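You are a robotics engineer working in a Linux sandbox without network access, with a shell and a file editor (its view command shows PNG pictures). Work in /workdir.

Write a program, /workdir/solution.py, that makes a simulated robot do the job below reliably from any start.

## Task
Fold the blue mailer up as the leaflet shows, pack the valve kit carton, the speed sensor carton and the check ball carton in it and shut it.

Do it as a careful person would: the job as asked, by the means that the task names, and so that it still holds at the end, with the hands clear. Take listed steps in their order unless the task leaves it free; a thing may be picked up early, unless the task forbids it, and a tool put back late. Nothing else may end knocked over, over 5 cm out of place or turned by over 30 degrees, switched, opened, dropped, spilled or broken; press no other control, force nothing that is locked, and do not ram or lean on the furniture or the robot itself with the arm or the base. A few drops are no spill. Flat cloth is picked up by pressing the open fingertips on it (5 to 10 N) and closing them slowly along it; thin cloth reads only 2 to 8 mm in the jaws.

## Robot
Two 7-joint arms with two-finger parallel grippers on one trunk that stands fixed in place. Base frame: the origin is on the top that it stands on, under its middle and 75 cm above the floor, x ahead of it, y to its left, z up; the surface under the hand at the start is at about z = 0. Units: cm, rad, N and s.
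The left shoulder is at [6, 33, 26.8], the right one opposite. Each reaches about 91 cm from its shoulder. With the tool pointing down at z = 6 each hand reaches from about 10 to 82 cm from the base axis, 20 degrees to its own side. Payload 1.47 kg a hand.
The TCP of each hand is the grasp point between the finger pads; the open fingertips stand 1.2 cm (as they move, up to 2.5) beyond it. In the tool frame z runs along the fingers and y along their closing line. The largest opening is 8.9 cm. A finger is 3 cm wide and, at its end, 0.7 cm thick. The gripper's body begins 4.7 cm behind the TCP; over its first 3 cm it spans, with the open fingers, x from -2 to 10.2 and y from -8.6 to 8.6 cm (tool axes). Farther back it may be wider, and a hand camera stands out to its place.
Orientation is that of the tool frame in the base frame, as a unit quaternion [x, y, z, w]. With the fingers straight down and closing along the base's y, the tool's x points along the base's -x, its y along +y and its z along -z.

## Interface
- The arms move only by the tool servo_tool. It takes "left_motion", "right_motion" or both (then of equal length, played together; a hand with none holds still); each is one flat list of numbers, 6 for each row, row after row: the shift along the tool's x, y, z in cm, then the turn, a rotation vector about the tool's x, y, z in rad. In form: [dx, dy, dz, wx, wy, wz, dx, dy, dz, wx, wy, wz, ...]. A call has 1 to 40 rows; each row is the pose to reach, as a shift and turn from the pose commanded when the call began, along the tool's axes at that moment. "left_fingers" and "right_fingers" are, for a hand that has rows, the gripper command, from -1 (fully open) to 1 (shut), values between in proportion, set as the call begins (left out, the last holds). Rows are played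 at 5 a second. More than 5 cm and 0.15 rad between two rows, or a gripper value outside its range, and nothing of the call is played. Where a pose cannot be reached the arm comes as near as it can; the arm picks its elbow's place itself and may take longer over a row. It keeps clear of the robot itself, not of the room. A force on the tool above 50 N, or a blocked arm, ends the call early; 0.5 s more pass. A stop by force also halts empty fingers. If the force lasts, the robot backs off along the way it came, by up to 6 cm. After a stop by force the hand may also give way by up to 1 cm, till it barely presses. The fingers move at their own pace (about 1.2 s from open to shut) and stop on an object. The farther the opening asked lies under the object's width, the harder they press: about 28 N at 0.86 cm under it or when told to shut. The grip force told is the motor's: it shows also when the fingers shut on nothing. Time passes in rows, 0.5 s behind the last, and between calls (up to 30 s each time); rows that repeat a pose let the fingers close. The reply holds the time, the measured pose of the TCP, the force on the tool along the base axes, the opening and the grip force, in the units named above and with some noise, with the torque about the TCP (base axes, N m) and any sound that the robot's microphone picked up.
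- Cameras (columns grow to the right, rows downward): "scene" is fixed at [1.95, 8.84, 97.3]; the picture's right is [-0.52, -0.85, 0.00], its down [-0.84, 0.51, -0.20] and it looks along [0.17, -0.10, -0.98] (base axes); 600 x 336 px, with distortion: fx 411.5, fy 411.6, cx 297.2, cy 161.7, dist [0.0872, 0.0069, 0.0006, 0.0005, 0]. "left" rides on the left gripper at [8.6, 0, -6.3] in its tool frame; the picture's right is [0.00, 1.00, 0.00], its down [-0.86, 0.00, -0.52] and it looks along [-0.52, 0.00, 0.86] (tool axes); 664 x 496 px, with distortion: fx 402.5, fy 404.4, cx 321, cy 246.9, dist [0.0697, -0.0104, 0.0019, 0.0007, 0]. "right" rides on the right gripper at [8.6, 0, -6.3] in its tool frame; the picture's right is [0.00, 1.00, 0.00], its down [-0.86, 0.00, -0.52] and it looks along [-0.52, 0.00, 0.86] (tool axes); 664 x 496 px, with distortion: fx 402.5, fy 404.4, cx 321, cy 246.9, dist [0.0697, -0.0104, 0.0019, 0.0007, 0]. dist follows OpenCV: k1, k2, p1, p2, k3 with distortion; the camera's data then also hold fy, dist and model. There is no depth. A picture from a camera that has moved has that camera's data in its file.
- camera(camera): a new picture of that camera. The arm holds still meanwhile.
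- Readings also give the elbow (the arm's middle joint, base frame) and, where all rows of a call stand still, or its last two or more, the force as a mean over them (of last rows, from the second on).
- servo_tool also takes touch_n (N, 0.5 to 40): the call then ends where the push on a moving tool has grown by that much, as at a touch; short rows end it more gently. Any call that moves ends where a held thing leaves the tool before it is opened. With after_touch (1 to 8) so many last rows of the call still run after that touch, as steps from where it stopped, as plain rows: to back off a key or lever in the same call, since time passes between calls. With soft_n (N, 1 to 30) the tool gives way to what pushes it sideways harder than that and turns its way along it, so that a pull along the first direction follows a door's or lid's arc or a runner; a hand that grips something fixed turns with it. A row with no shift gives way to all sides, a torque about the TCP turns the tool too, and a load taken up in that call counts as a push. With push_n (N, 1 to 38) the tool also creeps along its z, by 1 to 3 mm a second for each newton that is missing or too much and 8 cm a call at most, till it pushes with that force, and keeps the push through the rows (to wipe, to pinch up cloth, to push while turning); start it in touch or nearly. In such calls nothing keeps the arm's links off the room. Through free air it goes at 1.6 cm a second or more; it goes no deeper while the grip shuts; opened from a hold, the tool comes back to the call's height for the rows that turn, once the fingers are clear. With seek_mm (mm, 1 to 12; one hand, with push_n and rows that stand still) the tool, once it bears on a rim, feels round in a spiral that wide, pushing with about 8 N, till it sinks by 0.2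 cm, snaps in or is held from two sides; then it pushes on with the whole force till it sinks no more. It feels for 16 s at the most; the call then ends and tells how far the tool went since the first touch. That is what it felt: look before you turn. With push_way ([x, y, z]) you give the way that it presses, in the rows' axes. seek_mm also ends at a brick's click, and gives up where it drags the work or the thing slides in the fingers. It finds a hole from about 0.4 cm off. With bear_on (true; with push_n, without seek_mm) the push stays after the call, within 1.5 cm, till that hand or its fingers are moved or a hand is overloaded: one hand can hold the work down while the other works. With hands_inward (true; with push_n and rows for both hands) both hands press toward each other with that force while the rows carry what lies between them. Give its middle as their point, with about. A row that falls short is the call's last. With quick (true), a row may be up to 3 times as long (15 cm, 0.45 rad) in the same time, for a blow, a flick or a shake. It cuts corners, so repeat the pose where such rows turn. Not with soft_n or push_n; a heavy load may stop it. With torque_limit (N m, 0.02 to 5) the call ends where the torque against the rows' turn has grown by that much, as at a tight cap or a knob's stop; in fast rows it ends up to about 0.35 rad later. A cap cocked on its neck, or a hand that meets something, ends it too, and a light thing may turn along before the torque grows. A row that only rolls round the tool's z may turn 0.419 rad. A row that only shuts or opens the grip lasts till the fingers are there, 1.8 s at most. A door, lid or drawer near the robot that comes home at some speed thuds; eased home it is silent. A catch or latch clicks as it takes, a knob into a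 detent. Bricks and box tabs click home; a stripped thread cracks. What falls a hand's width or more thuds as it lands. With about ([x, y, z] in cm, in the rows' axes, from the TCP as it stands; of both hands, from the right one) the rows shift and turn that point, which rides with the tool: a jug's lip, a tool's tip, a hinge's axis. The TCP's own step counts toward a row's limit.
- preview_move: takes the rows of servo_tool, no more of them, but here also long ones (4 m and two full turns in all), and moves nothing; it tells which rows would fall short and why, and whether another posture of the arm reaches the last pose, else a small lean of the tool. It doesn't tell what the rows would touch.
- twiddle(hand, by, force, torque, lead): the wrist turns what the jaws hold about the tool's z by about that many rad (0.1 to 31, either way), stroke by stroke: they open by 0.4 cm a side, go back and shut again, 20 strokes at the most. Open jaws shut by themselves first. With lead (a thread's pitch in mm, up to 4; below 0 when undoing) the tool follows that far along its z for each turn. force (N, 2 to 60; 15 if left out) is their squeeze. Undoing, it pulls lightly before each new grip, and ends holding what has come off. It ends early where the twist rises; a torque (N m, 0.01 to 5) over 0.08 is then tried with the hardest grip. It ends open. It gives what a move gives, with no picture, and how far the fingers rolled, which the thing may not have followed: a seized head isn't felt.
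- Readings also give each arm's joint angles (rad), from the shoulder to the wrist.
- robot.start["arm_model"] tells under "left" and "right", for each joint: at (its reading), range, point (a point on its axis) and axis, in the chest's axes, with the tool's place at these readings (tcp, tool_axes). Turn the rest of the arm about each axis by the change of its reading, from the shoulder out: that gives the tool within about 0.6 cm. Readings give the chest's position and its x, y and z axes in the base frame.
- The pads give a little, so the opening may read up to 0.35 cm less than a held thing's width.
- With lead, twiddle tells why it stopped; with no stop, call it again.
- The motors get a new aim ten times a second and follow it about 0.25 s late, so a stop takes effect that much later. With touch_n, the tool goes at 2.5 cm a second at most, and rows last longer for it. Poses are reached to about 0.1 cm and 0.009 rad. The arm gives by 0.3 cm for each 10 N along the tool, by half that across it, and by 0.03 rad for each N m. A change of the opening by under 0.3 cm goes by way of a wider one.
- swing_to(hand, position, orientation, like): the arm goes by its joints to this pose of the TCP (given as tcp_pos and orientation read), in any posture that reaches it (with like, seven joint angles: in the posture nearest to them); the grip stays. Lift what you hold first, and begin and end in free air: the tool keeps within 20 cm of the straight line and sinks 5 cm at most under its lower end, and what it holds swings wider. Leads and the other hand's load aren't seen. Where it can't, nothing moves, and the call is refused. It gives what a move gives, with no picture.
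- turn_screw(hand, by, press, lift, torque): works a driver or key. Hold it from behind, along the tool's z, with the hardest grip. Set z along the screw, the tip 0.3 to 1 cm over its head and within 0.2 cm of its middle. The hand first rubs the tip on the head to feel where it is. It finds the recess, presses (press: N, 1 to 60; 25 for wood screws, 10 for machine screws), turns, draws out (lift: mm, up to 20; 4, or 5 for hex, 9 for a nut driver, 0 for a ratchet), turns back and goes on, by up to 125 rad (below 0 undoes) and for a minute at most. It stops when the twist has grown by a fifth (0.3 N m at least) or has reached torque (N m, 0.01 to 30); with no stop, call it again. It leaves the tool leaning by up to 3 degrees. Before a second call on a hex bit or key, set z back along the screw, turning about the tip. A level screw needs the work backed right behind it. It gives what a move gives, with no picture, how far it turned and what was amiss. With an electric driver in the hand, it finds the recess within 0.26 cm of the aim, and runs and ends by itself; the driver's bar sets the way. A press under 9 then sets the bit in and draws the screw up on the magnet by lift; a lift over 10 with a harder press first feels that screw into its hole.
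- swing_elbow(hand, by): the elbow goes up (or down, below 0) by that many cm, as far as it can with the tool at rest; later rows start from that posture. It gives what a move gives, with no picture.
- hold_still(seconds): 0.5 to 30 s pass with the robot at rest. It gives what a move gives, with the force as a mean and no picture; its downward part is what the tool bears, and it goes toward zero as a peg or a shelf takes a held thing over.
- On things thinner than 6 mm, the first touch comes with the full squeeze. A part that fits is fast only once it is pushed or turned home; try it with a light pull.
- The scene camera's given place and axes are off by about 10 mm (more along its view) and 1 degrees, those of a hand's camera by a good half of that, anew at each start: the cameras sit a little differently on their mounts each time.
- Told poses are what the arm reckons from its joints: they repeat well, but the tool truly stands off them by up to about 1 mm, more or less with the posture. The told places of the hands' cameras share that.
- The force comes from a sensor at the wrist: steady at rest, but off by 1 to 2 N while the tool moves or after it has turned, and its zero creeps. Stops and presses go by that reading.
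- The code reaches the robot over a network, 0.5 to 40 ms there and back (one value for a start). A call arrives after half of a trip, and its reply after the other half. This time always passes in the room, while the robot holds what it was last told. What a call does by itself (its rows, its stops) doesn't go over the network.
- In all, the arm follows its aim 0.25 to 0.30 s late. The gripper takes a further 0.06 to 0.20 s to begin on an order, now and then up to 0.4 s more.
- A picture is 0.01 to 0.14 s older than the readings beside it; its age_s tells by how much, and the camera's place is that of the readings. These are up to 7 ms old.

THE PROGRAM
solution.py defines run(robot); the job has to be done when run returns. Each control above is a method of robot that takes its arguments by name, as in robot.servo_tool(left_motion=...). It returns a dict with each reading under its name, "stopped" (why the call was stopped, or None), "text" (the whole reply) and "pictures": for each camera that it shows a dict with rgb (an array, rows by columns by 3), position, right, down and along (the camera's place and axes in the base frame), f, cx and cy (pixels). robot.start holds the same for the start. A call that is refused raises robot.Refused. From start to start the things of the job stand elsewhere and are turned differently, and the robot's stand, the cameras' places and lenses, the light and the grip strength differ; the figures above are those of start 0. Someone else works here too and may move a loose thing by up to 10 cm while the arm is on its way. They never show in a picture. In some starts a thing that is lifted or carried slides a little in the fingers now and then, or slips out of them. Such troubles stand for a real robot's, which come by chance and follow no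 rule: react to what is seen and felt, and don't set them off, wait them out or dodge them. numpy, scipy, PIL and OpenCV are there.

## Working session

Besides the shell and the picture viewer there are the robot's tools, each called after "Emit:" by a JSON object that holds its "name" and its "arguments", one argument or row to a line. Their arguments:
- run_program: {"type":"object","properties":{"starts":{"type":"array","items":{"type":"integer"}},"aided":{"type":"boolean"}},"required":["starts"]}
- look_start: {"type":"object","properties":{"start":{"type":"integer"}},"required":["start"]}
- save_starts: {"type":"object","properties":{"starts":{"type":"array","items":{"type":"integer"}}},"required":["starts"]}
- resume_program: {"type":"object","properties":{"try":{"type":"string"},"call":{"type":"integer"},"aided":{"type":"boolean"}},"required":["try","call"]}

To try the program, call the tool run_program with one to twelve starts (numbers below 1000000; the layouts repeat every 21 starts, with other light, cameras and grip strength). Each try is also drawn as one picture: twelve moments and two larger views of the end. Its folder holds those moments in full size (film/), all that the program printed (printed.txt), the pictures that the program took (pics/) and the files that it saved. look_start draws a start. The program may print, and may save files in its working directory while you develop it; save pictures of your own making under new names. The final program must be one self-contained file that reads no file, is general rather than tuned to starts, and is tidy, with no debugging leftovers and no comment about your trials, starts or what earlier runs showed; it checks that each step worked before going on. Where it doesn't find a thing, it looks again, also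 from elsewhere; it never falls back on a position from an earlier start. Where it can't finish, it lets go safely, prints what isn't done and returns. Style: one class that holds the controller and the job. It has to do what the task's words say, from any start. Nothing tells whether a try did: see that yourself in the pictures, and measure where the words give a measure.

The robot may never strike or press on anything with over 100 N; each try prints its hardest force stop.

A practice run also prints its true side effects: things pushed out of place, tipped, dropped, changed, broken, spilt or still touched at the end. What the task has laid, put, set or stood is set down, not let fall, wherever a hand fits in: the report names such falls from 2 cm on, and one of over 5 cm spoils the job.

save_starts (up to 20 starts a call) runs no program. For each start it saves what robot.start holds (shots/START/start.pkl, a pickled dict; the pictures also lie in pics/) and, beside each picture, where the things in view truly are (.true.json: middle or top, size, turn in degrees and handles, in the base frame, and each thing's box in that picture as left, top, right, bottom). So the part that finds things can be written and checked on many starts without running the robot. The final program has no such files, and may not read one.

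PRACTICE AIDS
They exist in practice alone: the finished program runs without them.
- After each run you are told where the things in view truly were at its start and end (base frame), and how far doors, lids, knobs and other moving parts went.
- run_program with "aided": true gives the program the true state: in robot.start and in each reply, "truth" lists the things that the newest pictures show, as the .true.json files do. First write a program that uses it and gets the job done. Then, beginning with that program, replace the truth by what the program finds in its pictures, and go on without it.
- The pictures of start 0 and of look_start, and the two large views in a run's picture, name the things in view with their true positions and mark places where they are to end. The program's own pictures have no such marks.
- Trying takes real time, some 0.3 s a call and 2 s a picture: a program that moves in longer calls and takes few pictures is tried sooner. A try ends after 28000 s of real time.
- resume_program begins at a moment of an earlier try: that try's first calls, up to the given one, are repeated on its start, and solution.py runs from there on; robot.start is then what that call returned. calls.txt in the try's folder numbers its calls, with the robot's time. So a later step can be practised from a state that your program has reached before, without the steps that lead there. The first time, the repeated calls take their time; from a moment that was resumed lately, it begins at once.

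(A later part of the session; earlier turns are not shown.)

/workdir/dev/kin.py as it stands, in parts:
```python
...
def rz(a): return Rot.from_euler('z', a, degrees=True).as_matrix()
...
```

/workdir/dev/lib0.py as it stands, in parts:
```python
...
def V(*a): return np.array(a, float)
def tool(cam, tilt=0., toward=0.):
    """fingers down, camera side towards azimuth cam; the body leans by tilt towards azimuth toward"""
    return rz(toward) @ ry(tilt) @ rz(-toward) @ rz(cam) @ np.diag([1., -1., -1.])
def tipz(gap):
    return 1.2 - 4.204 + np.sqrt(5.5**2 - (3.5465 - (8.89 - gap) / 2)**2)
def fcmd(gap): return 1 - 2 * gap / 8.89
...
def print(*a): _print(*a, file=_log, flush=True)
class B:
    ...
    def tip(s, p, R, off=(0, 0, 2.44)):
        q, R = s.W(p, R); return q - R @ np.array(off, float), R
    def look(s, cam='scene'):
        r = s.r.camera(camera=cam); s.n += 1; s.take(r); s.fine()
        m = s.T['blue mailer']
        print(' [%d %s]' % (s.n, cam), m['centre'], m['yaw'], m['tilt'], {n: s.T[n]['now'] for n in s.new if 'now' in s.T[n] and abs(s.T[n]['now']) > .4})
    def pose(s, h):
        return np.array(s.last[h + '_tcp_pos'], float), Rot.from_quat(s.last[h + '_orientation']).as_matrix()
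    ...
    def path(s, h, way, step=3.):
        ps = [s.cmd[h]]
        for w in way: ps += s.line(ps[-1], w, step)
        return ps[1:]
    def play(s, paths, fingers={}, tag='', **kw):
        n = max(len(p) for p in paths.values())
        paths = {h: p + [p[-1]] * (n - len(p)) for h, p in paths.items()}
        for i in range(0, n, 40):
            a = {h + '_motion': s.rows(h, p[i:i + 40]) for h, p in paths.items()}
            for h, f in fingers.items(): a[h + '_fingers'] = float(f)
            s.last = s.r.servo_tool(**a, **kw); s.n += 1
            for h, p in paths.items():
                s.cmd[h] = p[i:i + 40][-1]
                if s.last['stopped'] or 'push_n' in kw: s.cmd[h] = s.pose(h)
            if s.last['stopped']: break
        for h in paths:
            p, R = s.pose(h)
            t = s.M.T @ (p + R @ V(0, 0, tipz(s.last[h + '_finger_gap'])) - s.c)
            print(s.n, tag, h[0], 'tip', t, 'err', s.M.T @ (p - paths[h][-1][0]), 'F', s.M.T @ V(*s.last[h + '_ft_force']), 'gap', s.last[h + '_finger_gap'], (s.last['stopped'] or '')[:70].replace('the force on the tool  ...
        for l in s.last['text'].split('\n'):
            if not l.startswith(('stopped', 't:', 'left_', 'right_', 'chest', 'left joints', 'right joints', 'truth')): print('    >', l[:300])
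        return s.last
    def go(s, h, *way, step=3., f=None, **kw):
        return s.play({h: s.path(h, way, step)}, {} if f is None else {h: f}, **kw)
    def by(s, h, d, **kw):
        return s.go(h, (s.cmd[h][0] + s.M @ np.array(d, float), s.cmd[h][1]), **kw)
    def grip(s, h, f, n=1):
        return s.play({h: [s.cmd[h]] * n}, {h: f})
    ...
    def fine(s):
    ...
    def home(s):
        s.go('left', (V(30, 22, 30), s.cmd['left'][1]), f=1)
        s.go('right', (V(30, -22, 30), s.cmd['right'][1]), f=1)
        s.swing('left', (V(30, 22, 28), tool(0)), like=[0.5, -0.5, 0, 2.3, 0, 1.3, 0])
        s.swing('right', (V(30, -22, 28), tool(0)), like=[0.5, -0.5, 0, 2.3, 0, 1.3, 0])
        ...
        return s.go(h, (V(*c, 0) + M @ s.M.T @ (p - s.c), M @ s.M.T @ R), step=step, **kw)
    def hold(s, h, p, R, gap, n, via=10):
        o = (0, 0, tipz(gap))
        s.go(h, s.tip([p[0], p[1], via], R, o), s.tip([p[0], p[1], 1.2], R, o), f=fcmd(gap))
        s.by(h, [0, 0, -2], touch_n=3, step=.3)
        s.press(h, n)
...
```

```bash
cd /workdir; dev/l "cut -c1-110"
```

```text
/workdir/runs/011_start0
06:38:40
 [1 scene] [10.5, 2.2, 0.2] -91.0 0 {}
2  r tip [12.57 -3.1   3.95] err [-0.02 -0.09 -0.33] F [-0.2  0.3  0. ] gap 8.88 
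 [3 scene] [10.5, 2.2, 0.2] -91.0 0 {}
4  r tip [13.99  0.01  1.26] err [-0.    0.01  0.06] F [-0.1 -0.   1.4] gap 8.88 stopped in row 7 (right hand)
    > stops so far: 1, the hardest at 50 N
5  r tip [13.99  0.01  1.26] err [0. 0. 2.] F [-0.1  0.1  0.9] gap 8.88 stopped in row 2 (right hand): the for
    > stops so far: 1, the hardest at 50 N
6 press r tip [13.99  0.01  1.23] err [-0.    0.01 -0.04] F [-2.17 -3.02 11.8 ] gap 8.93 
    > stops so far: 1, the hardest at 50 N
 [7 scene] [10.5, 2.3, 0.2] -91.0 0 {}
8  r tip [12.61  2.8   1.2 ] err [ 0.13 -0.04 -0.06] F [ 0.92 -2.39  6.5 ] gap 9.0 
    > stops so far: 1, the hardest at 50 N
 [9 scene] [9.7, 4.1, 0.2] -89.0 0 {}
10  r tip [13.3   0.74  4.96] err [-0.02  0.   -0.26] F [-0.1  0.1 -0.3] gap 8.88 
    > stops so far: 1, the hardest at 50 N
 [11 scene] [9.7, 4.1, 0.2] -89.0 0 {}
12  r tip [ 16.73 -12.93   0.72] err [-0.02 -0.03 -0.35] F [ 0.1 -0.1  0.1] gap 8.88 
    > stops so far: 1, the hardest at 50 N
13  r tip [ 16.71 -12.93   0.51] err [-0.04 -0.04 -0.37] F [-0.2 -0.1  0.2] gap 8.4 
    > stops so far: 1, the hardest at 50 N
14  r tip [ 16.79 -12.92   0.03] err [ 0.04 -0.02  0.15] F [ 0.4  -0.21  1.8 ] gap 8.4 stopped in row 5 (right
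    > stops so far: 1, the hardest at 50 N
15  r tip [ 16.71 -12.89   0.12] err [-0.08  0.02 -0.01] F [ 0.   0.  -0.1] gap 8.4 
    > stops so far: 1, the hardest at 50 N
16  r tip [ 17.04 -12.74   0.04] err [0.24 0.18 0.38] F [-1.67 -4.78 21.8 ] gap 6.92 
    > stops so far: 1, the hardest at 50 N
12.0
 [17 right] [9.7, 4.1, 0.2] -89.0 0 {}
 [18 scene] [9.7, 4.1, 0.2] -89.0 0 {}
19  r tip [ 16.72 -16.73   0.01] err [0.24 2.04 0.45] F [0.11 0.7  3.4 ] gap 6.53 stopped in row 9 (right hand
    > stops so far: 1, the hardest at 50 N
 [20 scene] [9.8, 4.4, 0.2] -90.0 0 {}
21  r tip [ 16.84 -16.86   0.67] err [-0.04 -0.09 -0.1 ] F [0. 0. 0.] gap 8.88 
    > stops so far: 1, the hardest at 50 N
22  r tip [ 16.87 -16.78   4.67] err [-0.02 -0.01 -0.1 ] F [ 0.1 -0.   0. ] gap 8.88 
    > stops so far: 1, the hardest at 50 N
 [23 scene] [9.8, 4.4, 0.2] -90.0 0 {}
24  r tip [ 16.93 -12.92   1.  ] err [-0.01 -0.02 -0.07] F [0.1 0.4 0.2] gap 8.88 
    > stops so far: 1, the hardest at 50 N
25  r tip [ 16.93 -12.9    0.81] err [-0.01 -0.   -0.07] F [ 0.1 -0.   0. ] gap 8.4 
    > stops so far: 1, the hardest at 50 N
26  r tip [ 16.86 -12.98   0.04] err [-0.08 -0.08  0.16] F [-0.1 -0.4  1.1] gap 8.4 stopped in row 5 (right ha
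    > stops so far: 1, the hardest at 50 N
27  r tip [ 16.9  -12.99   0.14] err [ 0.04 -0.01  0.  ] F [-0.3  0.2  0. ] gap 8.4 
    > stops so far: 1, the hardest at 50 N
28  r tip [ 17.31 -12.77   0.01] err [0.44 0.21 0.35] F [-0.72 -5.1  21.7 ] gap 6.88 
    > stops so far: 1, the hardest at 50 N
11.3
 [29 right] [9.6, 4.5, 0.2] -90.0 0 {}
 [30 scene] [9.6, 4.5, 0.2] -90.0 0 {}
31  r tip [16.39 -9.29 -0.09] err [ 0.34 -0.22  0.26] F [ 1.77 -9.31 15.9 ] gap 6.85 
    > stops so far: 1, the hardest at 50 N
 [32 scene] [7.1, 7.3, 0.2] -86.0 0 {}
33  r tip [ 18.14 -13.34   0.7 ] err [ 0.4  -0.15  0.37] F [-0.1   0.01  0.  ] gap 8.88 
    > stops so far: 1, the hardest at 50 N
34  r tip [ 17.79 -13.15   4.33] err [0.06 0.04 0.  ] F [-0.3   0.02  0.1 ] gap 8.88 
    > stops so far: 1, the hardest at 50 N
 [35 scene] [7.0, 7.3, 0.2] -86.0 0 {}
```

```bash
cd /workdir; sed -i "s/('stopped', 't:'/('stop', 't:'/" dev/lib0.py; cat dev/lib0.py > solution.py; cat >> solution.py <<'EOF'
def run(robot):
    b = B(robot); b.look()
    b.by('right', [0, 0, 3]); b.cmd['right'] = b.pose('right')
    for k, (n, step, gap, push) in enumerate([(8, 2.5, 8.89, 1), (8, .5, 8.89, 1), (25, 1.5, 8.89, 1), (3, 1.5, 8.89, 1), (15, 1.5, 0, 1), (15, 1.5, 4, 0)]):
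        print('===', n, step, gap, push)
        b.hold('right', [15, -2], tool(0), gap, n, via=3)
        c = b.c.copy(); d = V(0, 8 if k % 2 else -8, 0)
        kw = dict(push_n=n) if push else {}
        b.go('right', (b.cmd['right'][0] + d, b.cmd['right'][1]), step=step, **kw)
        b.by('right', [0, 0, 3]); b.cmd['right'] = b.pose('right')
        b.look(); print('   moved', b.c - c)
EOF
```

```text
(no output)
```

Emit:
{"name": "resume_program", "arguments": {
  "try": "runs/008_start0",
  "call": 11,
  "aided": true
}}

```text
start 0: the program ran to its end; ended at 74 s after 38 calls; force stops 1, the hardest at 50 N; side effects: none; picture: runs/012_start0/film.png
truly, at the start (base frame, cm): blue mailer middle [13.0, -0.9, 0.2], turned -92.0 degrees; valve kit carton middle [23.6, 23.8, 0.9], turned -110.0 degrees; blue mailer inside top [13.4, -0.9, 0.3], turned -92.0 degrees; speed sensor carton middle [32.5, -20.9, 0.9], turned 63.0 degrees; check ball carton middle [23.1, -22.9, 0.8], turned 168.0 degrees; leaflet middle [51.6, 3.6, 13.3], turned -95.0 degrees; blue mailer left lid wing middle [30.3, 9.1, 0.2], turned to 0.0 degrees (shut 90.0, open 0.0); blue mailer tuck flap middle [38.0, -1.7, 0.2], turned to 0.0 degrees (shut 90.0, open 0.0); blue mailer lid middle [29.9, -1.4, 0.2], turned to 0.0 degrees (shut 90.0, open 0.0); blue mailer left back ear middle [21.8, 10.2, 0.2], turned to -0.0 degrees (shut 90.0, open 0.0); blue mailer back wall middle [21.6, -1.2, 0.2], turned to -0.0 degrees (shut 90.0, open 0.0); blue mailer right lid wing middle [29.6, -11.9, 0.2], turned to 0.0 degrees (shut 90.0, open 0.0); blue mailer right back ear middle [21.0, -12.5, 0.2], turned to -0.0 degrees (shut 90.0, open 0.0); blue mailer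 left outer wall middle [13.4, 11.6, 0.2], turned to 0.0 degrees (shut 90.0, open 0.0); blue mailer left wall top middle [13.5, 15.1, 0.2], turned to -0.0 degrees (shut 90.0, open 0.0); blue mailer left inner wall middle [13.6, 18.5, 0.2], turned to -0.0 degrees (shut 90.0, open 0.0)
truly, at the end (base frame, cm): blue mailer middle [11.7, 0.0, 0.2], turned -93.0 degrees; valve kit carton middle [23.6, 23.8, 0.9], turned -110.0 degrees; blue mailer inside top [12.1, 0.0, 0.3], turned -93.0 degrees; speed sensor carton middle [32.5, -20.9, 0.9], turned 63.0 degrees; check ball carton middle [23.1, -22.9, 0.8], turned 168.0 degrees; blue mailer lid middle [28.7, -0.8, 0.2], turned to 0.0 degrees (shut 90.0, open 0.0); blue mailer back wall middle [20.3, -0.4, 0.2], turned to -0.0 degrees (shut 90.0, open 0.0); blue mailer right lid wing middle [28.2, -11.3, 0.2], turned to 0.6 degrees (shut 90.0, open 0.0); blue mailer tuck flap middle [36.7, -1.2, 0.2], turned to 0.8 degrees (shut 90.0, open 0.0); blue mailer left lid wing middle [29.2, 9.7, 0.2], turned to 0.5 degrees (shut 90.0, open 0.0); blue mailer right back ear middle [19.6, -11.7, 0.2], turned to 0.7 degrees (shut 90.0, open 0.0); blue mailer left back ear middle [20.7, 11.0, 0.2], turned to 0.4 degrees (shut 90.0, open 0.0); blue mailer right outer wall middle [11.1, -12.5, 0.2], turned to 0.0 degrees (shut 90.0, open 0.0); blue mailer left outer wall middle [12.4, 12.5, 0.2], turned to 0.0 degrees (shut 90.0, open 0.0); blue mailer right wall top middle [11.0, -15.9, 0.2], turned to 0.0 degrees (shut 90.0, open 0.0); blue mailer left wall top middle [12.5, 16.0, 0.2], turned to 0.0 degrees (shut 90.0, open 0.0)
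truly, parts that move: blue mailer left lid wing turns from 90 (shut) to 0 (open) degrees: 0 at the start, 0 to 0.5 on the way, 0.5 at the end; blue mailer tuck flap turns from 90 (shut) to 0 (open) degrees: 0 at the start, 0 to 0.8 on the way, 0.8 at the end; blue mailer lid turns from 90 (shut) to 0 (open) degrees: 0 at the start, 0 to 0.1 on the way, 0 at the end; blue mailer left back ear turns from 90 (shut) to 0 (open) degrees: -0 at the start, -0 to 0.4 on the way, 0.4 at the end; blue mailer back wall turns from 90 (shut) to 0 (open) degrees: -0 at the start, -0.1 to -0 on the way, -0 at the end; blue mailer right lid wing turns from 90 (shut) to 0 (open) degrees: 0 at the start, 0 to 0.6 on the way, 0.6 at the end; blue mailer right back ear turns from 90 (shut) to 0 (open) degrees: -0 at the start, -0 to 0.7 on the way, 0.7 at the end; blue mailer left outer wall turns from 90 (shut) to 0 (open) degrees: 0 at the start, 0 to 0.1 on the way, 0 at the end
```

```bash
cd /workdir; dev/l "cut -c1-100" | grep -A4 -E "===|press" | grep -v stopped | grep -vE "F \[ ?-?0.[0-9]* +-?0.[0-9]* +-?0"
```

```text
=== 8 2.5 8.89 1
5 press r tip [15.   -1.96  0.31] err [ 0.01  0.05 -0.04] F [-3.48 -2.23 10.1 ] gap 8.93 
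6  r tip [15.39 -9.53  0.28] err [ 0.31  0.41 -0.04] F [0.36 3.8  8.3 ] gap 8.95 
 [8 scene] [10.8, -1.1, 0.2] -95.0 0 {}
   moved [ 0.31 -3.36  0.  ]
=== 8 0.5 8.89 1
11 press r tip [15.   -1.96  0.31] err [-0.    0.02 -0.02] F [-1.12 -1.09  9.  ] gap 8.93 
12  r tip [14.32  5.87  0.29] err [-0.04 -0.13 -0.03] F [ 0.62 -2.76  6.8 ] gap 8.95 
 [14 scene] [10.5, 3.7, 0.2] -92.0 0 {}
   moved [-0.27  4.81  0.  ]
=== 25 1.5 8.89 1
17 press r tip [15.06 -1.86  0.25] err [ 0.    0.16 -0.1 ] F [-4.06 -4.34 23.6 ] gap 8.95 
 [20 scene] [10.9, 1.4, 0.2] -92.0 0 {'right lid wing': 0.6, 'right back ear': 0.6}
   moved [ 0.38 -2.28  0.  ]
=== 3 1.5 8.89 1
23 press r tip [14.94 -1.96  0.29] err [-0.    0.01 -0.01] F [-0.45 -1.12  3.8 ] gap 8.88 
24  r tip [14.58  5.99  0.31] err [-0.03 -0.03  0.  ] F [-0.07 -0.8   2.1 ] gap 8.93 
 [26 scene] [11.1, 3.3, 0.2] -89.0 0 {'right lid wing': 0.6, 'right back ear': 0.6}
   moved [0.17 1.86 0.  ]
=== 15 1.5 0 1
29 press r tip [15.   -1.99  0.28] err [-0.01  0.01 -0.04] F [-3.05 -5.77 16.6 ] gap 0.0 
30  r tip [15.35 -8.95  0.27] err [ 0.41  0.99 -0.01] F [-1.02  8.71 20.5 ] gap 0.0 
 [32 scene] [11.7, -1.8, 0.2] -94.0 0 {'right lid wing': 0.6, 'right back ear': 0.6, 'tuck flap': 0.
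   moved [ 0.62 -5.02  0.  ]
=== 15 1.5 4 0
35 press r tip [15.01 -1.91  0.29] err [ 0.02  0.11 -0.08] F [-2.13 -4.34 15.  ] gap 4.15 
 [38 scene] [11.7, 0.0, 0.2] -93.0 0 {'right lid wing': 0.6, 'tuck flap': 0.8, 'left lid wing': 0.5,
   moved [0.04 1.79 0.  ]
```

```bash
cd /workdir
python3 - <<'EOF'
s=open('/workdir/dev/lib0.py').read()
i=s.index('    def hold(')
s=s[:i]+'''    def sync(s, h):
        if np.linalg.norm(s.cmd[h][0] - s.pose(h)[0]) > .15: s.cmd[h] = s.pose(h)
    def hold(s, h, p, R, gap=0, via=10, depth=.6):
        o = (0, 0, tipz(gap))
        s.go(h, s.tip([p[0], p[1], via], R, o), s.tip([p[0], p[1], 1.8], R, o), f=fcmd(gap))
        s.by(h, [0, 0, -2], touch_n=3, step=.4)
        s.by(h, [0, 0, -depth], step=.3, tag='hold')
    def bite(s, h, edge, out, L, R, half=.7, top=54, pre=.5, via=8):
        out = V(*out, 0); e = V(*edge, 0) + out * (half + .7)
        s.go(h, s.tip(e + V(0, 0, via), R), s.tip(e + V(0, 0, .9), R), f=1)
        s.by(h, [0, 0, -2], touch_n=2, step=.3)
        s.by(h, -2 * out, touch_n=2.5, step=.2)
        p0, R0 = s.cmd[h]
        def arc(a):
            a = np.radians(a); r = L - pre
            return (p0 + s.M @ (out * (r * np.cos(a) - L) + V(0, 0, r * np.sin(a))), R0)
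        s.play({h: [arc(0)] * 3 + [arc(a) for a in np.arange(3, top + 1, 3)]}, tag='bite')
        s.go(h, (s.cmd[h][0] + s.M @ out * 3.5, R0), step=1)
    def park(s, h, name, xy, cam=None):
        t = s.T[name + ' carton']; a = (t['yaw'] + 90) % 180 - 90
        R = tool(a); p = V(*t['centre'][:2], 2.8); up = V(0, 0, 8)
        s.go(h, (p + up, R), (p, R), f=fcmd(6.5), step=2.5)
        s.grip(h, fcmd(t['size'][1] - .6), 4)
        q = V(*xy, 2.85); R2 = tool(0)
        s.go(h, (p + up, R), (q + up, R2), (q, R2), step=2)
        s.grip(h, fcmd(6.5), 3); s.go(h, (q + 2 * up, R2))
    def carry(s, c, yaw):
        R = {'left': tool(90), 'right': tool(-90)}; S = {'left': 1, 'right': -1}
        s.play({h: [*s.path(h, [s.tip([24.2, S[h] * 10.3, 12], R[h]), s.tip([24.2, S[h] * 10.3, 1], R[h])])] for h in R}, {'left': 1, 'right': 1})
        s.play({h: s.path(h, [s.tip([24.2, S[h] * 10.3, .12], R[h])], .3) for h in R})
        s.play({h: s.path(h, [s.tip([24.2, S[h] * 9.05, .12], R[h])], .3) for h in R}, tag='squeeze')
        c0, y0 = s.c.copy(), s.yaw; P = {h: [] for h in R}
        n = int(np.linalg.norm(V(*c, 0) - c0) + abs(yaw - y0) / 2 + 2)
        for k in range(1, n + 1):
            s.c = c0 + (V(*c, 0) - c0) * k / n; s.yaw = y0 + (yaw - y0) * k / n; s.M = rz(s.yaw)
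            for h in R: P[h].append(s.tip([24.2, S[h] * 9.05, .12], R[h]))
        s.play(P, tag='carry')
        s.play({h: s.path(h, [s.tip([24.2, S[h] * 10.3, .2], R[h]), s.tip([24.2, S[h] * 10.3, 10], R[h])]) for h in R})
'''
open('/workdir/dev/lib0.py','w').write(s)
EOF
cat dev/lib0.py > solution.py; cat >> solution.py <<'EOF'
def run(robot):
    b = B(robot); b.fine(); b.home()
    b.park('left', 'valve kit', (33, 33))
    b.park('right', 'speed sensor', (38, -30))
    b.park('right', 'check ball', (30, -35))
    b.look()
    b.carry((9, 5), 0); b.look()
    Rl = tool(90)
    b.hold('right', [16.5, -5], tool(-90), 8.89)
    b.bite('left', [27.8, 4], (1, 0), 5.6, Rl); b.look()
    b.by('right', [0, 0, 5]); b.look()
    b.hold('right', [3, -18], tool(-90, 20, 0), via=5)
    print(b.last['right_joint angles'])
    b.look()
EOF
```

```text
(no output)
```

Emit:
{"name": "run_program", "arguments": {
  "starts": [0],
  "aided": true
}}

```text
start 0: the program ran to its end; ended at 85 s after 41 calls; force stops 0; side effects: parts mailer right inner is still touched; picture: runs/013_start0/film.png
truly, at the start (base frame, cm): blue mailer middle [13.0, -0.9, 0.2], turned -92.0 degrees; valve kit carton middle [23.6, 23.8, 0.9], turned -110.0 degrees; blue mailer inside top [13.4, -0.9, 0.3], turned -92.0 degrees; speed sensor carton middle [32.5, -20.9, 0.9], turned 63.0 degrees; check ball carton middle [23.1, -22.9, 0.8], turned 168.0 degrees; leaflet middle [51.6, 3.6, 13.3], turned -95.0 degrees; blue mailer left lid wing middle [30.3, 9.1, 0.2], turned to 0.0 degrees (shut 90.0, open 0.0); blue mailer tuck flap middle [38.0, -1.7, 0.2], turned to 0.0 degrees (shut 90.0, open 0.0); blue mailer lid middle [29.9, -1.4, 0.2], turned to 0.0 degrees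 (shut 90.0, open 0.0); blue mailer left back ear middle [21.8, 10.2, 0.2], turned to -0.0 degrees (shut 90.0, open 0.0); blue mailer back wall middle [21.6, -1.2, 0.2], turned to -0.0 degrees (shut 90.0, open 0.0); blue mailer right lid wing middle [29.6, -11.9, 0.2], turned to 0.0 degrees (shut 90.0, open 0.0); blue mailer right back ear middle [21.0, -12.5, 0.2], turned to -0.0 degrees (shut 90.0, open 0.0); blue mailer left outer wall middle [13.4, 11.6, 0.2], turned to 0.0 degrees (shut 90.0, open 0.0); blue mailer left wall top middle [13.5, 15.1, 0.2], turned to -0.0 degrees (shut 90.0, open 0.0); blue mailer left inner wall middle [13.6, 18.5, 0.2], turned to -0.0 degrees (shut 90.0, open 0.0)
truly, at the end (base frame, cm): blue mailer middle [8.5, 4.8, 0.2], turned -89.0 degrees; valve kit carton middle [33.0, 33.0, 0.9], turned 179.0 degrees; blue mailer inside top [8.9, 4.8, 0.3], turned -89.0 degrees; speed sensor carton middle [37.9, -29.9, 0.9], turned 0.0 degrees; check ball carton middle [30.1, -34.9, 0.8], turned -180.0 degrees; blue mailer right inner wall middle [8.8, -14.6, 0.2], turned to 0.4 degrees (shut 90.0, open 0.0); blue mailer right wall top middle [8.7, -11.2, 0.1], turned to -0.2 degrees (shut 90.0, open 0.0); blue mailer right outer wall middle [8.7, -7.7, 0.2], turned to -0.1 degrees (shut 90.0, open 0.0); blue mailer right back ear middle [17.1, -6.5, 0.2], turned to 0.1 degrees (shut 90.0, open 0.0); blue mailer tuck flap middle [33.4, 5.2, 0.2], turned to -0.0 degrees (shut 90.0, open 0.0); leaflet middle [51.6, 3.6, 13.3], turned -95.0 degrees; blue mailer right front ear middle [0.2, -6.7, 0.2], turned to 0.1 degrees (shut 90.0, open 0.0); blue mailer lid middle [25.4, 5.0, 0.2], turned to 0.1 degrees (shut 90.0, open 0.0); blue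 mailer right lid wing middle [25.6, -5.5, 0.2], turned to 0.1 degrees (shut 90.0, open 0.0); blue mailer left lid wing middle [25.3, 15.6, 0.2], turned to 0.1 degrees (shut 90.0, open 0.0); blue mailer back wall middle [17.0, 4.9, 0.2], turned to -0.0 degrees (shut 90.0, open 0.0)
truly, parts that move: blue mailer left lid wing turns from 90 (shut) to 0 (open) degrees: 0 at the start, 0 to 0.1 on the way, 0.1 at the end; blue mailer tuck flap turns from 90 (shut) to 0 (open) degrees: 0 at the start, -0.1 to 0 on the way, -0 at the end; blue mailer lid turns from 90 (shut) to 0 (open) degrees: 0 at the start, 0 to 0.1 on the way, 0.1 at the end; blue mailer left back ear turns from 90 (shut) to 0 (open) degrees: -0 at the start, -0 to 0.2 on the way, 0.2 at the end; blue mailer back wall turns from 90 (shut) to 0 (open) degrees: -0 at the start, -0 to -0 on the way, -0 at the end; blue mailer right lid wing turns from 90 (shut) to 0 (open) degrees: 0 at the start, 0 to 0.1 on the way, 0.1 at the end; blue mailer right back ear turns from 90 (shut) to 0 (open) degrees: -0 at the start, -0 to 0.1 on the way, 0.1 at the end; blue mailer left outer wall turns from 90 (shut) to 0 (open) degrees: 0 at the start, 0 to 0.1 on the way, 0 at the end
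```

```bash
cd /workdir; dev/l "cut -c1-110" | tail -n +19
```

```text
17  r tip [ 18.1  -33.45   0.41] err [0.03 0.08 0.  ] F [ 0.02 -0.6   0.7 ] gap 3.4 
18  r tip [ 18.1  -33.45   0.88] err [ 0.03  0.08 -0.01] F [ 0.  -0.1 -0.4] gap 6.53 
19  r tip [ 18.09 -33.48  16.85] err [ 0.01  0.05 -0.04] F [ 0.2  -0.09 -0.5 ] gap 6.53 
 [20 scene] [13.0, -0.9, 0.2] -92.0 0 {}
21  l tip [24.19 10.26  1.03] err [-0.02 -0.05  0.01] F [ 0.11 -0.2   1.1 ] gap 0.0 
21  r tip [ 24.17 -10.19   1.08] err [-0.03  0.1   0.06] F [-0.19 -0.21 -0.1 ] gap 0.0 
22  l tip [24.2  10.28  0.1 ] err [-0.01 -0.03 -0.04] F [ 0.21 -0.29  1.  ] gap 0.0 
22  r tip [ 24.14 -10.2    0.24] err [-0.06  0.1   0.1 ] F [-0.1 -0.1 -0.4] gap 0.0 
23 squeeze l tip [24.17  9.3   0.11] err [-0.04  0.23 -0.03] F [0.06 4.5  2.9 ] gap 0.0 
23 squeeze r tip [24.1  -9.15  0.23] err [-0.1  -0.09  0.09] F [-0.34 -5.21  1.9 ] gap 0.0 
24 carry l tip [24.14  9.21  0.05] err [-0.06  0.14 -0.09] F [0.3 4.1 0.6] gap 0.0 
24 carry r tip [24.07 -9.24  0.09] err [-0.13 -0.18 -0.05] F [-0.1 -4.8 -0.3] gap 0.0 
25  l tip [24.2  10.29 10.06] err [-0.01 -0.01  0.04] F [ 0.1 -0.2  0.8] gap 0.0 
25  r tip [ 24.14 -10.27  10.18] err [-0.07  0.01  0.16] F [ 0.2 -0.2 -0.2] gap 0.0 
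 [26 scene] [9.0, 4.9, 0.2] -90.0 0 {}
27  r tip [16.43 -4.94  1.93] err [-0.07  0.06  0.13] F [-0.1 -0.1 -0.1] gap 8.88 
28  r tip [16.42 -4.92  0.32] err [-0.08  0.07  0.52] F [0.  0.3 1. ] gap 8.88 stopped in row 5 (right hand): 
29 hold r tip [16.43 -4.92  0.29] err [ 0.01 -0.    0.55] F [-2.64 -5.38 15.8 ] gap 8.93 
30  l tip [29.22  3.97  1.  ] err [ 0.02 -0.05  0.08] F [ 0.2 -0.5  0.8] gap 0.0 
31  l tip [29.16  4.    0.03] err [-0.04 -0.02  1.11] F [ 0.1 -0.2  0.7] gap 0.0 stopped in row 5 (left hand):
32  l tip [28.47  4.03  0.05] err [1.31 0.04 0.02] F [ 0.   0.  -0.2] gap 0.0 stopped in row 6 (left hand): th
33 bite l tip [25.87  3.97  4.13] err [ 0.   -0.06 -0.05] F [ 0.   0.1 -0.5] gap 0.0 
34  l tip [29.35  4.05  4.17] err [-0.02  0.01 -0.01] F [-0.2 -0.4 -0.3] gap 0.0 
 [35 scene] [8.5, 4.7, 0.2] -89.0 0 {}
36  r tip [16.88 -4.89  5.39] err [-0.02  0.01  0.67] F [ 0.1  0.2 -0.1] gap 8.88 
 [37 scene] [8.5, 4.7, 0.2] -89.0 0 {}
38  r tip [  2.99 -18.03   2.41] err [-0.01 -0.03  0.61] F [ 0.21  0.4  -0.1 ] gap 0.0 
39  r tip [  3.02 -18.03   0.43] err [ 0.02 -0.03  0.63] F [-0.32 -1.09  2.1 ] gap 0.0 
40 hold r tip [  3.01 -18.02   0.32] err [ 0.02 -0.02  1.11] F [-3.39 -5.25 18.3 ] gap 0.0 
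[1.288, -0.267, -0.284, 3.004, 0.382, 0.623, 2.239]
 [41 scene] [8.5, 4.8, 0.2] -89.0 0 {}
```

```bash
cd /workdir && ls && cat dev/lib0.py && ls runs
```

```text
dev
pics
runs
shots
solution.py
start0
tmp
import numpy as np, cv2, time
from scipy.spatial.transform import Rotation as Rot, Slerp
np.set_printoptions(precision=2, suppress=True, linewidth=200)
def rz(a): return Rot.from_euler('z', a, degrees=True).as_matrix()
def ry(a): return Rot.from_euler('y', a, degrees=True).as_matrix()
def rx(a): return Rot.from_euler('x', a, degrees=True).as_matrix()
def V(*a): return np.array(a, float)
def tool(cam, tilt=0., toward=0.):
    """fingers down, camera side towards azimuth cam; the body leans by tilt towards azimuth toward"""
    return rz(toward) @ ry(tilt) @ rz(-toward) @ rz(cam) @ np.diag([1., -1., -1.])
def tipz(gap):
    return 1.2 - 4.204 + np.sqrt(5.5**2 - (3.5465 - (8.89 - gap) / 2)**2)
def fcmd(gap): return 1 - 2 * gap / 8.89
_log = open('log.txt', 'w')
_print = print
def print(*a): _print(*a, file=_log, flush=True)
class B:
    def __init__(s, robot):
        s.r = robot; s.last = robot.start; s.cmd = {}; s.T = {}; s.n = 0
        for h in ('left', 'right'): s.cmd[h] = s.pose(h)
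        s.take(s.last)
    def take(s, r):
        t = r.get('truth')
        if t:
            if isinstance(t, dict): t = t['things']
            for x in t: s.T[x['name'].replace('blue mailer ', '')] = x
            s.new = [x['name'].replace('blue mailer ', '') for x in t]
        if 'blue mailer' in s.T:
            m = s.T['blue mailer']; s.c = V(*m['centre'][:2], 0); s.yaw = m['yaw'] + 90; s.M = rz(s.yaw)
    def W(s, p, R=None):
        q = s.c + s.M @ np.array(p, float)
        return q if R is None else (q, s.M @ R)
    def tip(s, p, R, off=(0, 0, 2.44)):
        q, R = s.W(p, R); return q - R @ np.array(off, float), R
    def look(s, cam='scene'):
        r = s.r.camera(camera=cam); s.n += 1; s.take(r); s.fine()
        m = s.T['blue mailer']
        print(' [%d %s]' % (s.n, cam), m['centre'], m['yaw'], m['tilt'], {n: s.T[n]['now'] for n in s.new if 'now' in s.T[n] and abs(s.T[n]['now']) > .4})
    def pose(s, h):
        return np.array(s.last[h + '_tcp_pos'], float), Rot.from_quat(s.last[h + '_orientation']).as_matrix()
    def rows(s, h, poses):
        p0, R0 = s.cmd[h]
        return [float(v) for p, R in poses for v in np.r_[R0.T @ (p - p0), Rot.from_matrix(R0.T @ R).as_rotvec()]]
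    def line(s, a, b, step=3., turn=.12, n=None):
        w = Rot.from_matrix(a[1].T @ b[1]).as_rotvec()
        n = n or max(1, int(np.ceil(max(np.linalg.norm(b[0] - a[0]) / step, np.linalg.norm(w) / turn))))
        return [(a[0] + (b[0] - a[0]) * k / n, a[1] @ Rot.from_rotvec(w * k / n).as_matrix()) for k in range(1, n + 1)]
    def path(s, h, way, step=3.):
        ps = [s.cmd[h]]
        for w in way: ps += s.line(ps[-1], w, step)
        return ps[1:]
    def play(s, paths, fingers={}, tag='', **kw):
        n = max(len(p) for p in paths.values())
        paths = {h: p + [p[-1]] * (n - len(p)) for h, p in paths.items()}
        for i in range(0, n, 40):
            a = {h + '_motion': s.rows(h, p[i:i + 40]) for h, p in paths.items()}
            for h, f in fingers.items(): a[h + '_fingers'] = float(f)
            s.last = s.r.servo_tool(**a, **kw); s.n += 1
            for h, p in paths.items():
                s.cmd[h] = p[i:i + 40][-1]
                if s.last['stopped'] or 'push_n' in kw: s.cmd[h] = s.pose(h)
            if s.last['stopped']: break
        for h in paths:
            p, R = s.pose(h)
            t = s.M.T @ (p + R @ V(0, 0, tipz(s.last[h + '_finger_gap'])) - s.c)
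            print(s.n, tag, h[0], 'tip', t, 'err', s.M.T @ (p - paths[h][-1][0]), 'F', s.M.T @ V(*s.last[h + '_ft_force']), 'gap', s.last[h + '_finger_gap'], (s.last['stopped'] or '')[:70].replace('the force on the tool changed by as much as','TOUCH'))
        for l in s.last['text'].split('\n'):
            if not l.startswith(('stop', 't:', 'left_', 'right_', 'chest', 'left joints', 'right joints', 'truth')): print('    >', l[:300])
        return s.last
    def go(s, h, *way, step=3., f=None, **kw):
        return s.play({h: s.path(h, way, step)}, {} if f is None else {h: f}, **kw)
    def by(s, h, d, **kw):
        return s.go(h, (s.cmd[h][0] + s.M @ np.array(d, float), s.cmd[h][1]), **kw)
    def grip(s, h, f, n=1):
        return s.play({h: [s.cmd[h]] * n}, {h: f})
    def swing(s, h, pose, like=None):
        p, R = pose
        kw = {} if like is None else {'like': [float(v) for v in like]}
        s.last = s.r.swing_to(hand=h, position=[float(v) for v in p], orientation=[float(v) for v in Rot.from_matrix(R).as_quat()], **kw); s.n += 1
        s.cmd[h] = s.pose(h)
        print(s.n, 'swing', h, s.cmd[h][0] - p, s.last['stopped'], s.last[h+'_joint angles'])
    def press(s, h, n, **kw):
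        return s.play({h: [s.cmd[h]] * 8}, push_n=n, bear_on=True, push_way=[float(v) for v in s.cmd[h][1].T @ V(0, 0, -1)], tag='press', **kw)
    def fine(s):
        P = {'left lid wing': (16.78, 8.2), 'tuck flap': (22.16, 0), 'lid': (11.7, 0), 'back wall': (5.4, 0), 'right lid wing': (16.78, -8.2), 'left outer wall': (0, 9.3), 'right outer wall': (0, -9.3), 'front wall': (-5.4, 0),
             'left back ear': (8.62, 9), 'right back ear': (8.62, -9), 'left inner wall': (0, 16.32), 'right inner wall': (0, -16.32)}
        a = [(0, 0)]; q = [s.T['blue mailer']['centre'][:2]]
        for n in s.new:
            if n in P and abs(s.T[n]['pivot'][2] - .2) < .11 and np.linalg.norm(s.W([*P[n], 0])[:2] - s.T[n]['pivot'][:2]) < .5: a.append(P[n]); q.append(s.T[n]['pivot'][:2])
        a = np.array(a) @ [1, 1j]; q = np.array(q) @ [1, 1j]
        if len(a) > 3:
            z = np.vdot(a - a.mean(), q - q.mean()); z /= abs(z); c = q.mean() - z * a.mean()
            s.c = V(c.real, c.imag, 0); s.yaw = np.degrees(np.angle(z)); s.M = rz(s.yaw)
    def home(s):
        s.go('left', (V(30, 22, 30), s.cmd['left'][1]), f=1)
        s.go('right', (V(30, -22, 30), s.cmd['right'][1]), f=1)
        s.swing('left', (V(30, 22, 28), tool(0)), like=[0.5, -0.5, 0, 2.3, 0, 1.3, 0])
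        s.swing('right', (V(30, -22, 28), tool(0)), like=[0.5, -0.5, 0, 2.3, 0, 1.3, 0])
    def shift(s, h, c, yaw, step=1., **kw):
        p, R = s.cmd[h]; M = rz(yaw)
        return s.go(h, (V(*c, 0) + M @ s.M.T @ (p - s.c), M @ s.M.T @ R), step=step, **kw)
    def sync(s, h):
        if np.linalg.norm(s.cmd[h][0] - s.pose(h)[0]) > .15: s.cmd[h] = s.pose(h)
    def hold(s, h, p, R, gap=0, via=10, depth=.6):
        o = (0, 0, tipz(gap))
        s.go(h, s.tip([p[0], p[1], via], R, o), s.tip([p[0], p[1], 1.8], R, o), f=fcmd(gap))
        s.by(h, [0, 0, -2], touch_n=3, step=.4)
        s.by(h, [0, 0, -depth], step=.3, tag='hold')
    def bite(s, h, edge, out, L, R, half=.7, top=54, pre=.5, via=8):
        out = V(*out, 0); e = V(*edge, 0) + out * (half + .7)
        s.go(h, s.tip(e + V(0, 0, via), R), s.tip(e + V(0, 0, .9), R), f=1)
        s.by(h, [0, 0, -2], touch_n=2, step=.3)
        s.by(h, -2 * out, touch_n=2.5, step=.2)
        p0, R0 = s.cmd[h]
        def arc(a):
            a = np.radians(a); r = L - pre
            return (p0 + s.M @ (out * (r * np.cos(a) - L) + V(0, 0, r * np.sin(a))), R0)
        s.play({h: [arc(0)] * 3 + [arc(a) for a in np.arange(3, top + 1, 3)]}, tag='bite')
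        s.go(h, (s.cmd[h][0] + s.M @ out * 3.5, R0), step=1)
    def park(s, h, name, xy, cam=None):
        t = s.T[name + ' carton']; a = (t['yaw'] + 90) % 180 - 90
        R = tool(a); p = V(*t['centre'][:2], 2.8); up = V(0, 0, 8)
        s.go(h, (p + up, R), (p, R), f=fcmd(6.5), step=2.5)
        s.grip(h, fcmd(t['size'][1] - .6), 4)
        q = V(*xy, 2.85); R2 = tool(0)
        s.go(h, (p + up, R), (q + up, R2), (q, R2), step=2)
        s.grip(h, fcmd(6.5), 3); s.go(h, (q + 2 * up, R2))
    def carry(s, c, yaw):
        R = {'left': tool(90), 'right': tool(-90)}; S = {'left': 1, 'right': -1}
        s.play({h: [*s.path(h, [s.tip([24.2, S[h] * 10.3, 12], R[h]), s.tip([24.2, S[h] * 10.3, 1], R[h])])] for h in R}, {'left': 1, 'right': 1})
        s.play({h: s.path(h, [s.tip([24.2, S[h] * 10.3, .12], R[h])], .3) for h in R})
        s.play({h: s.path(h, [s.tip([24.2, S[h] * 9.05, .12], R[h])], .3) for h in R}, tag='squeeze')
        c0, y0 = s.c.copy(), s.yaw; P = {h: [] for h in R}
        n = int(np.linalg.norm(V(*c, 0) - c0) + abs(yaw - y0) / 2 + 2)
        for k in range(1, n + 1):
            s.c = c0 + (V(*c, 0) - c0) * k / n; s.yaw = y0 + (yaw - y0) * k / n; s.M = rz(s.yaw)
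            for h in R: P[h].append(s.tip([24.2, S[h] * 9.05, .12], R[h]))
        s.play(P, tag='carry')
        s.play({h: s.path(h, [s.tip([24.2, S[h] * 10.3, .2], R[h]), s.tip([24.2, S[h] * 10.3, 10], R[h])]) for h in R})
002_start1
004_start0
005_start0
006_start0
007_start0
008_start0
009_start0
010_start0
011_start0
012_start0
013_start0
```

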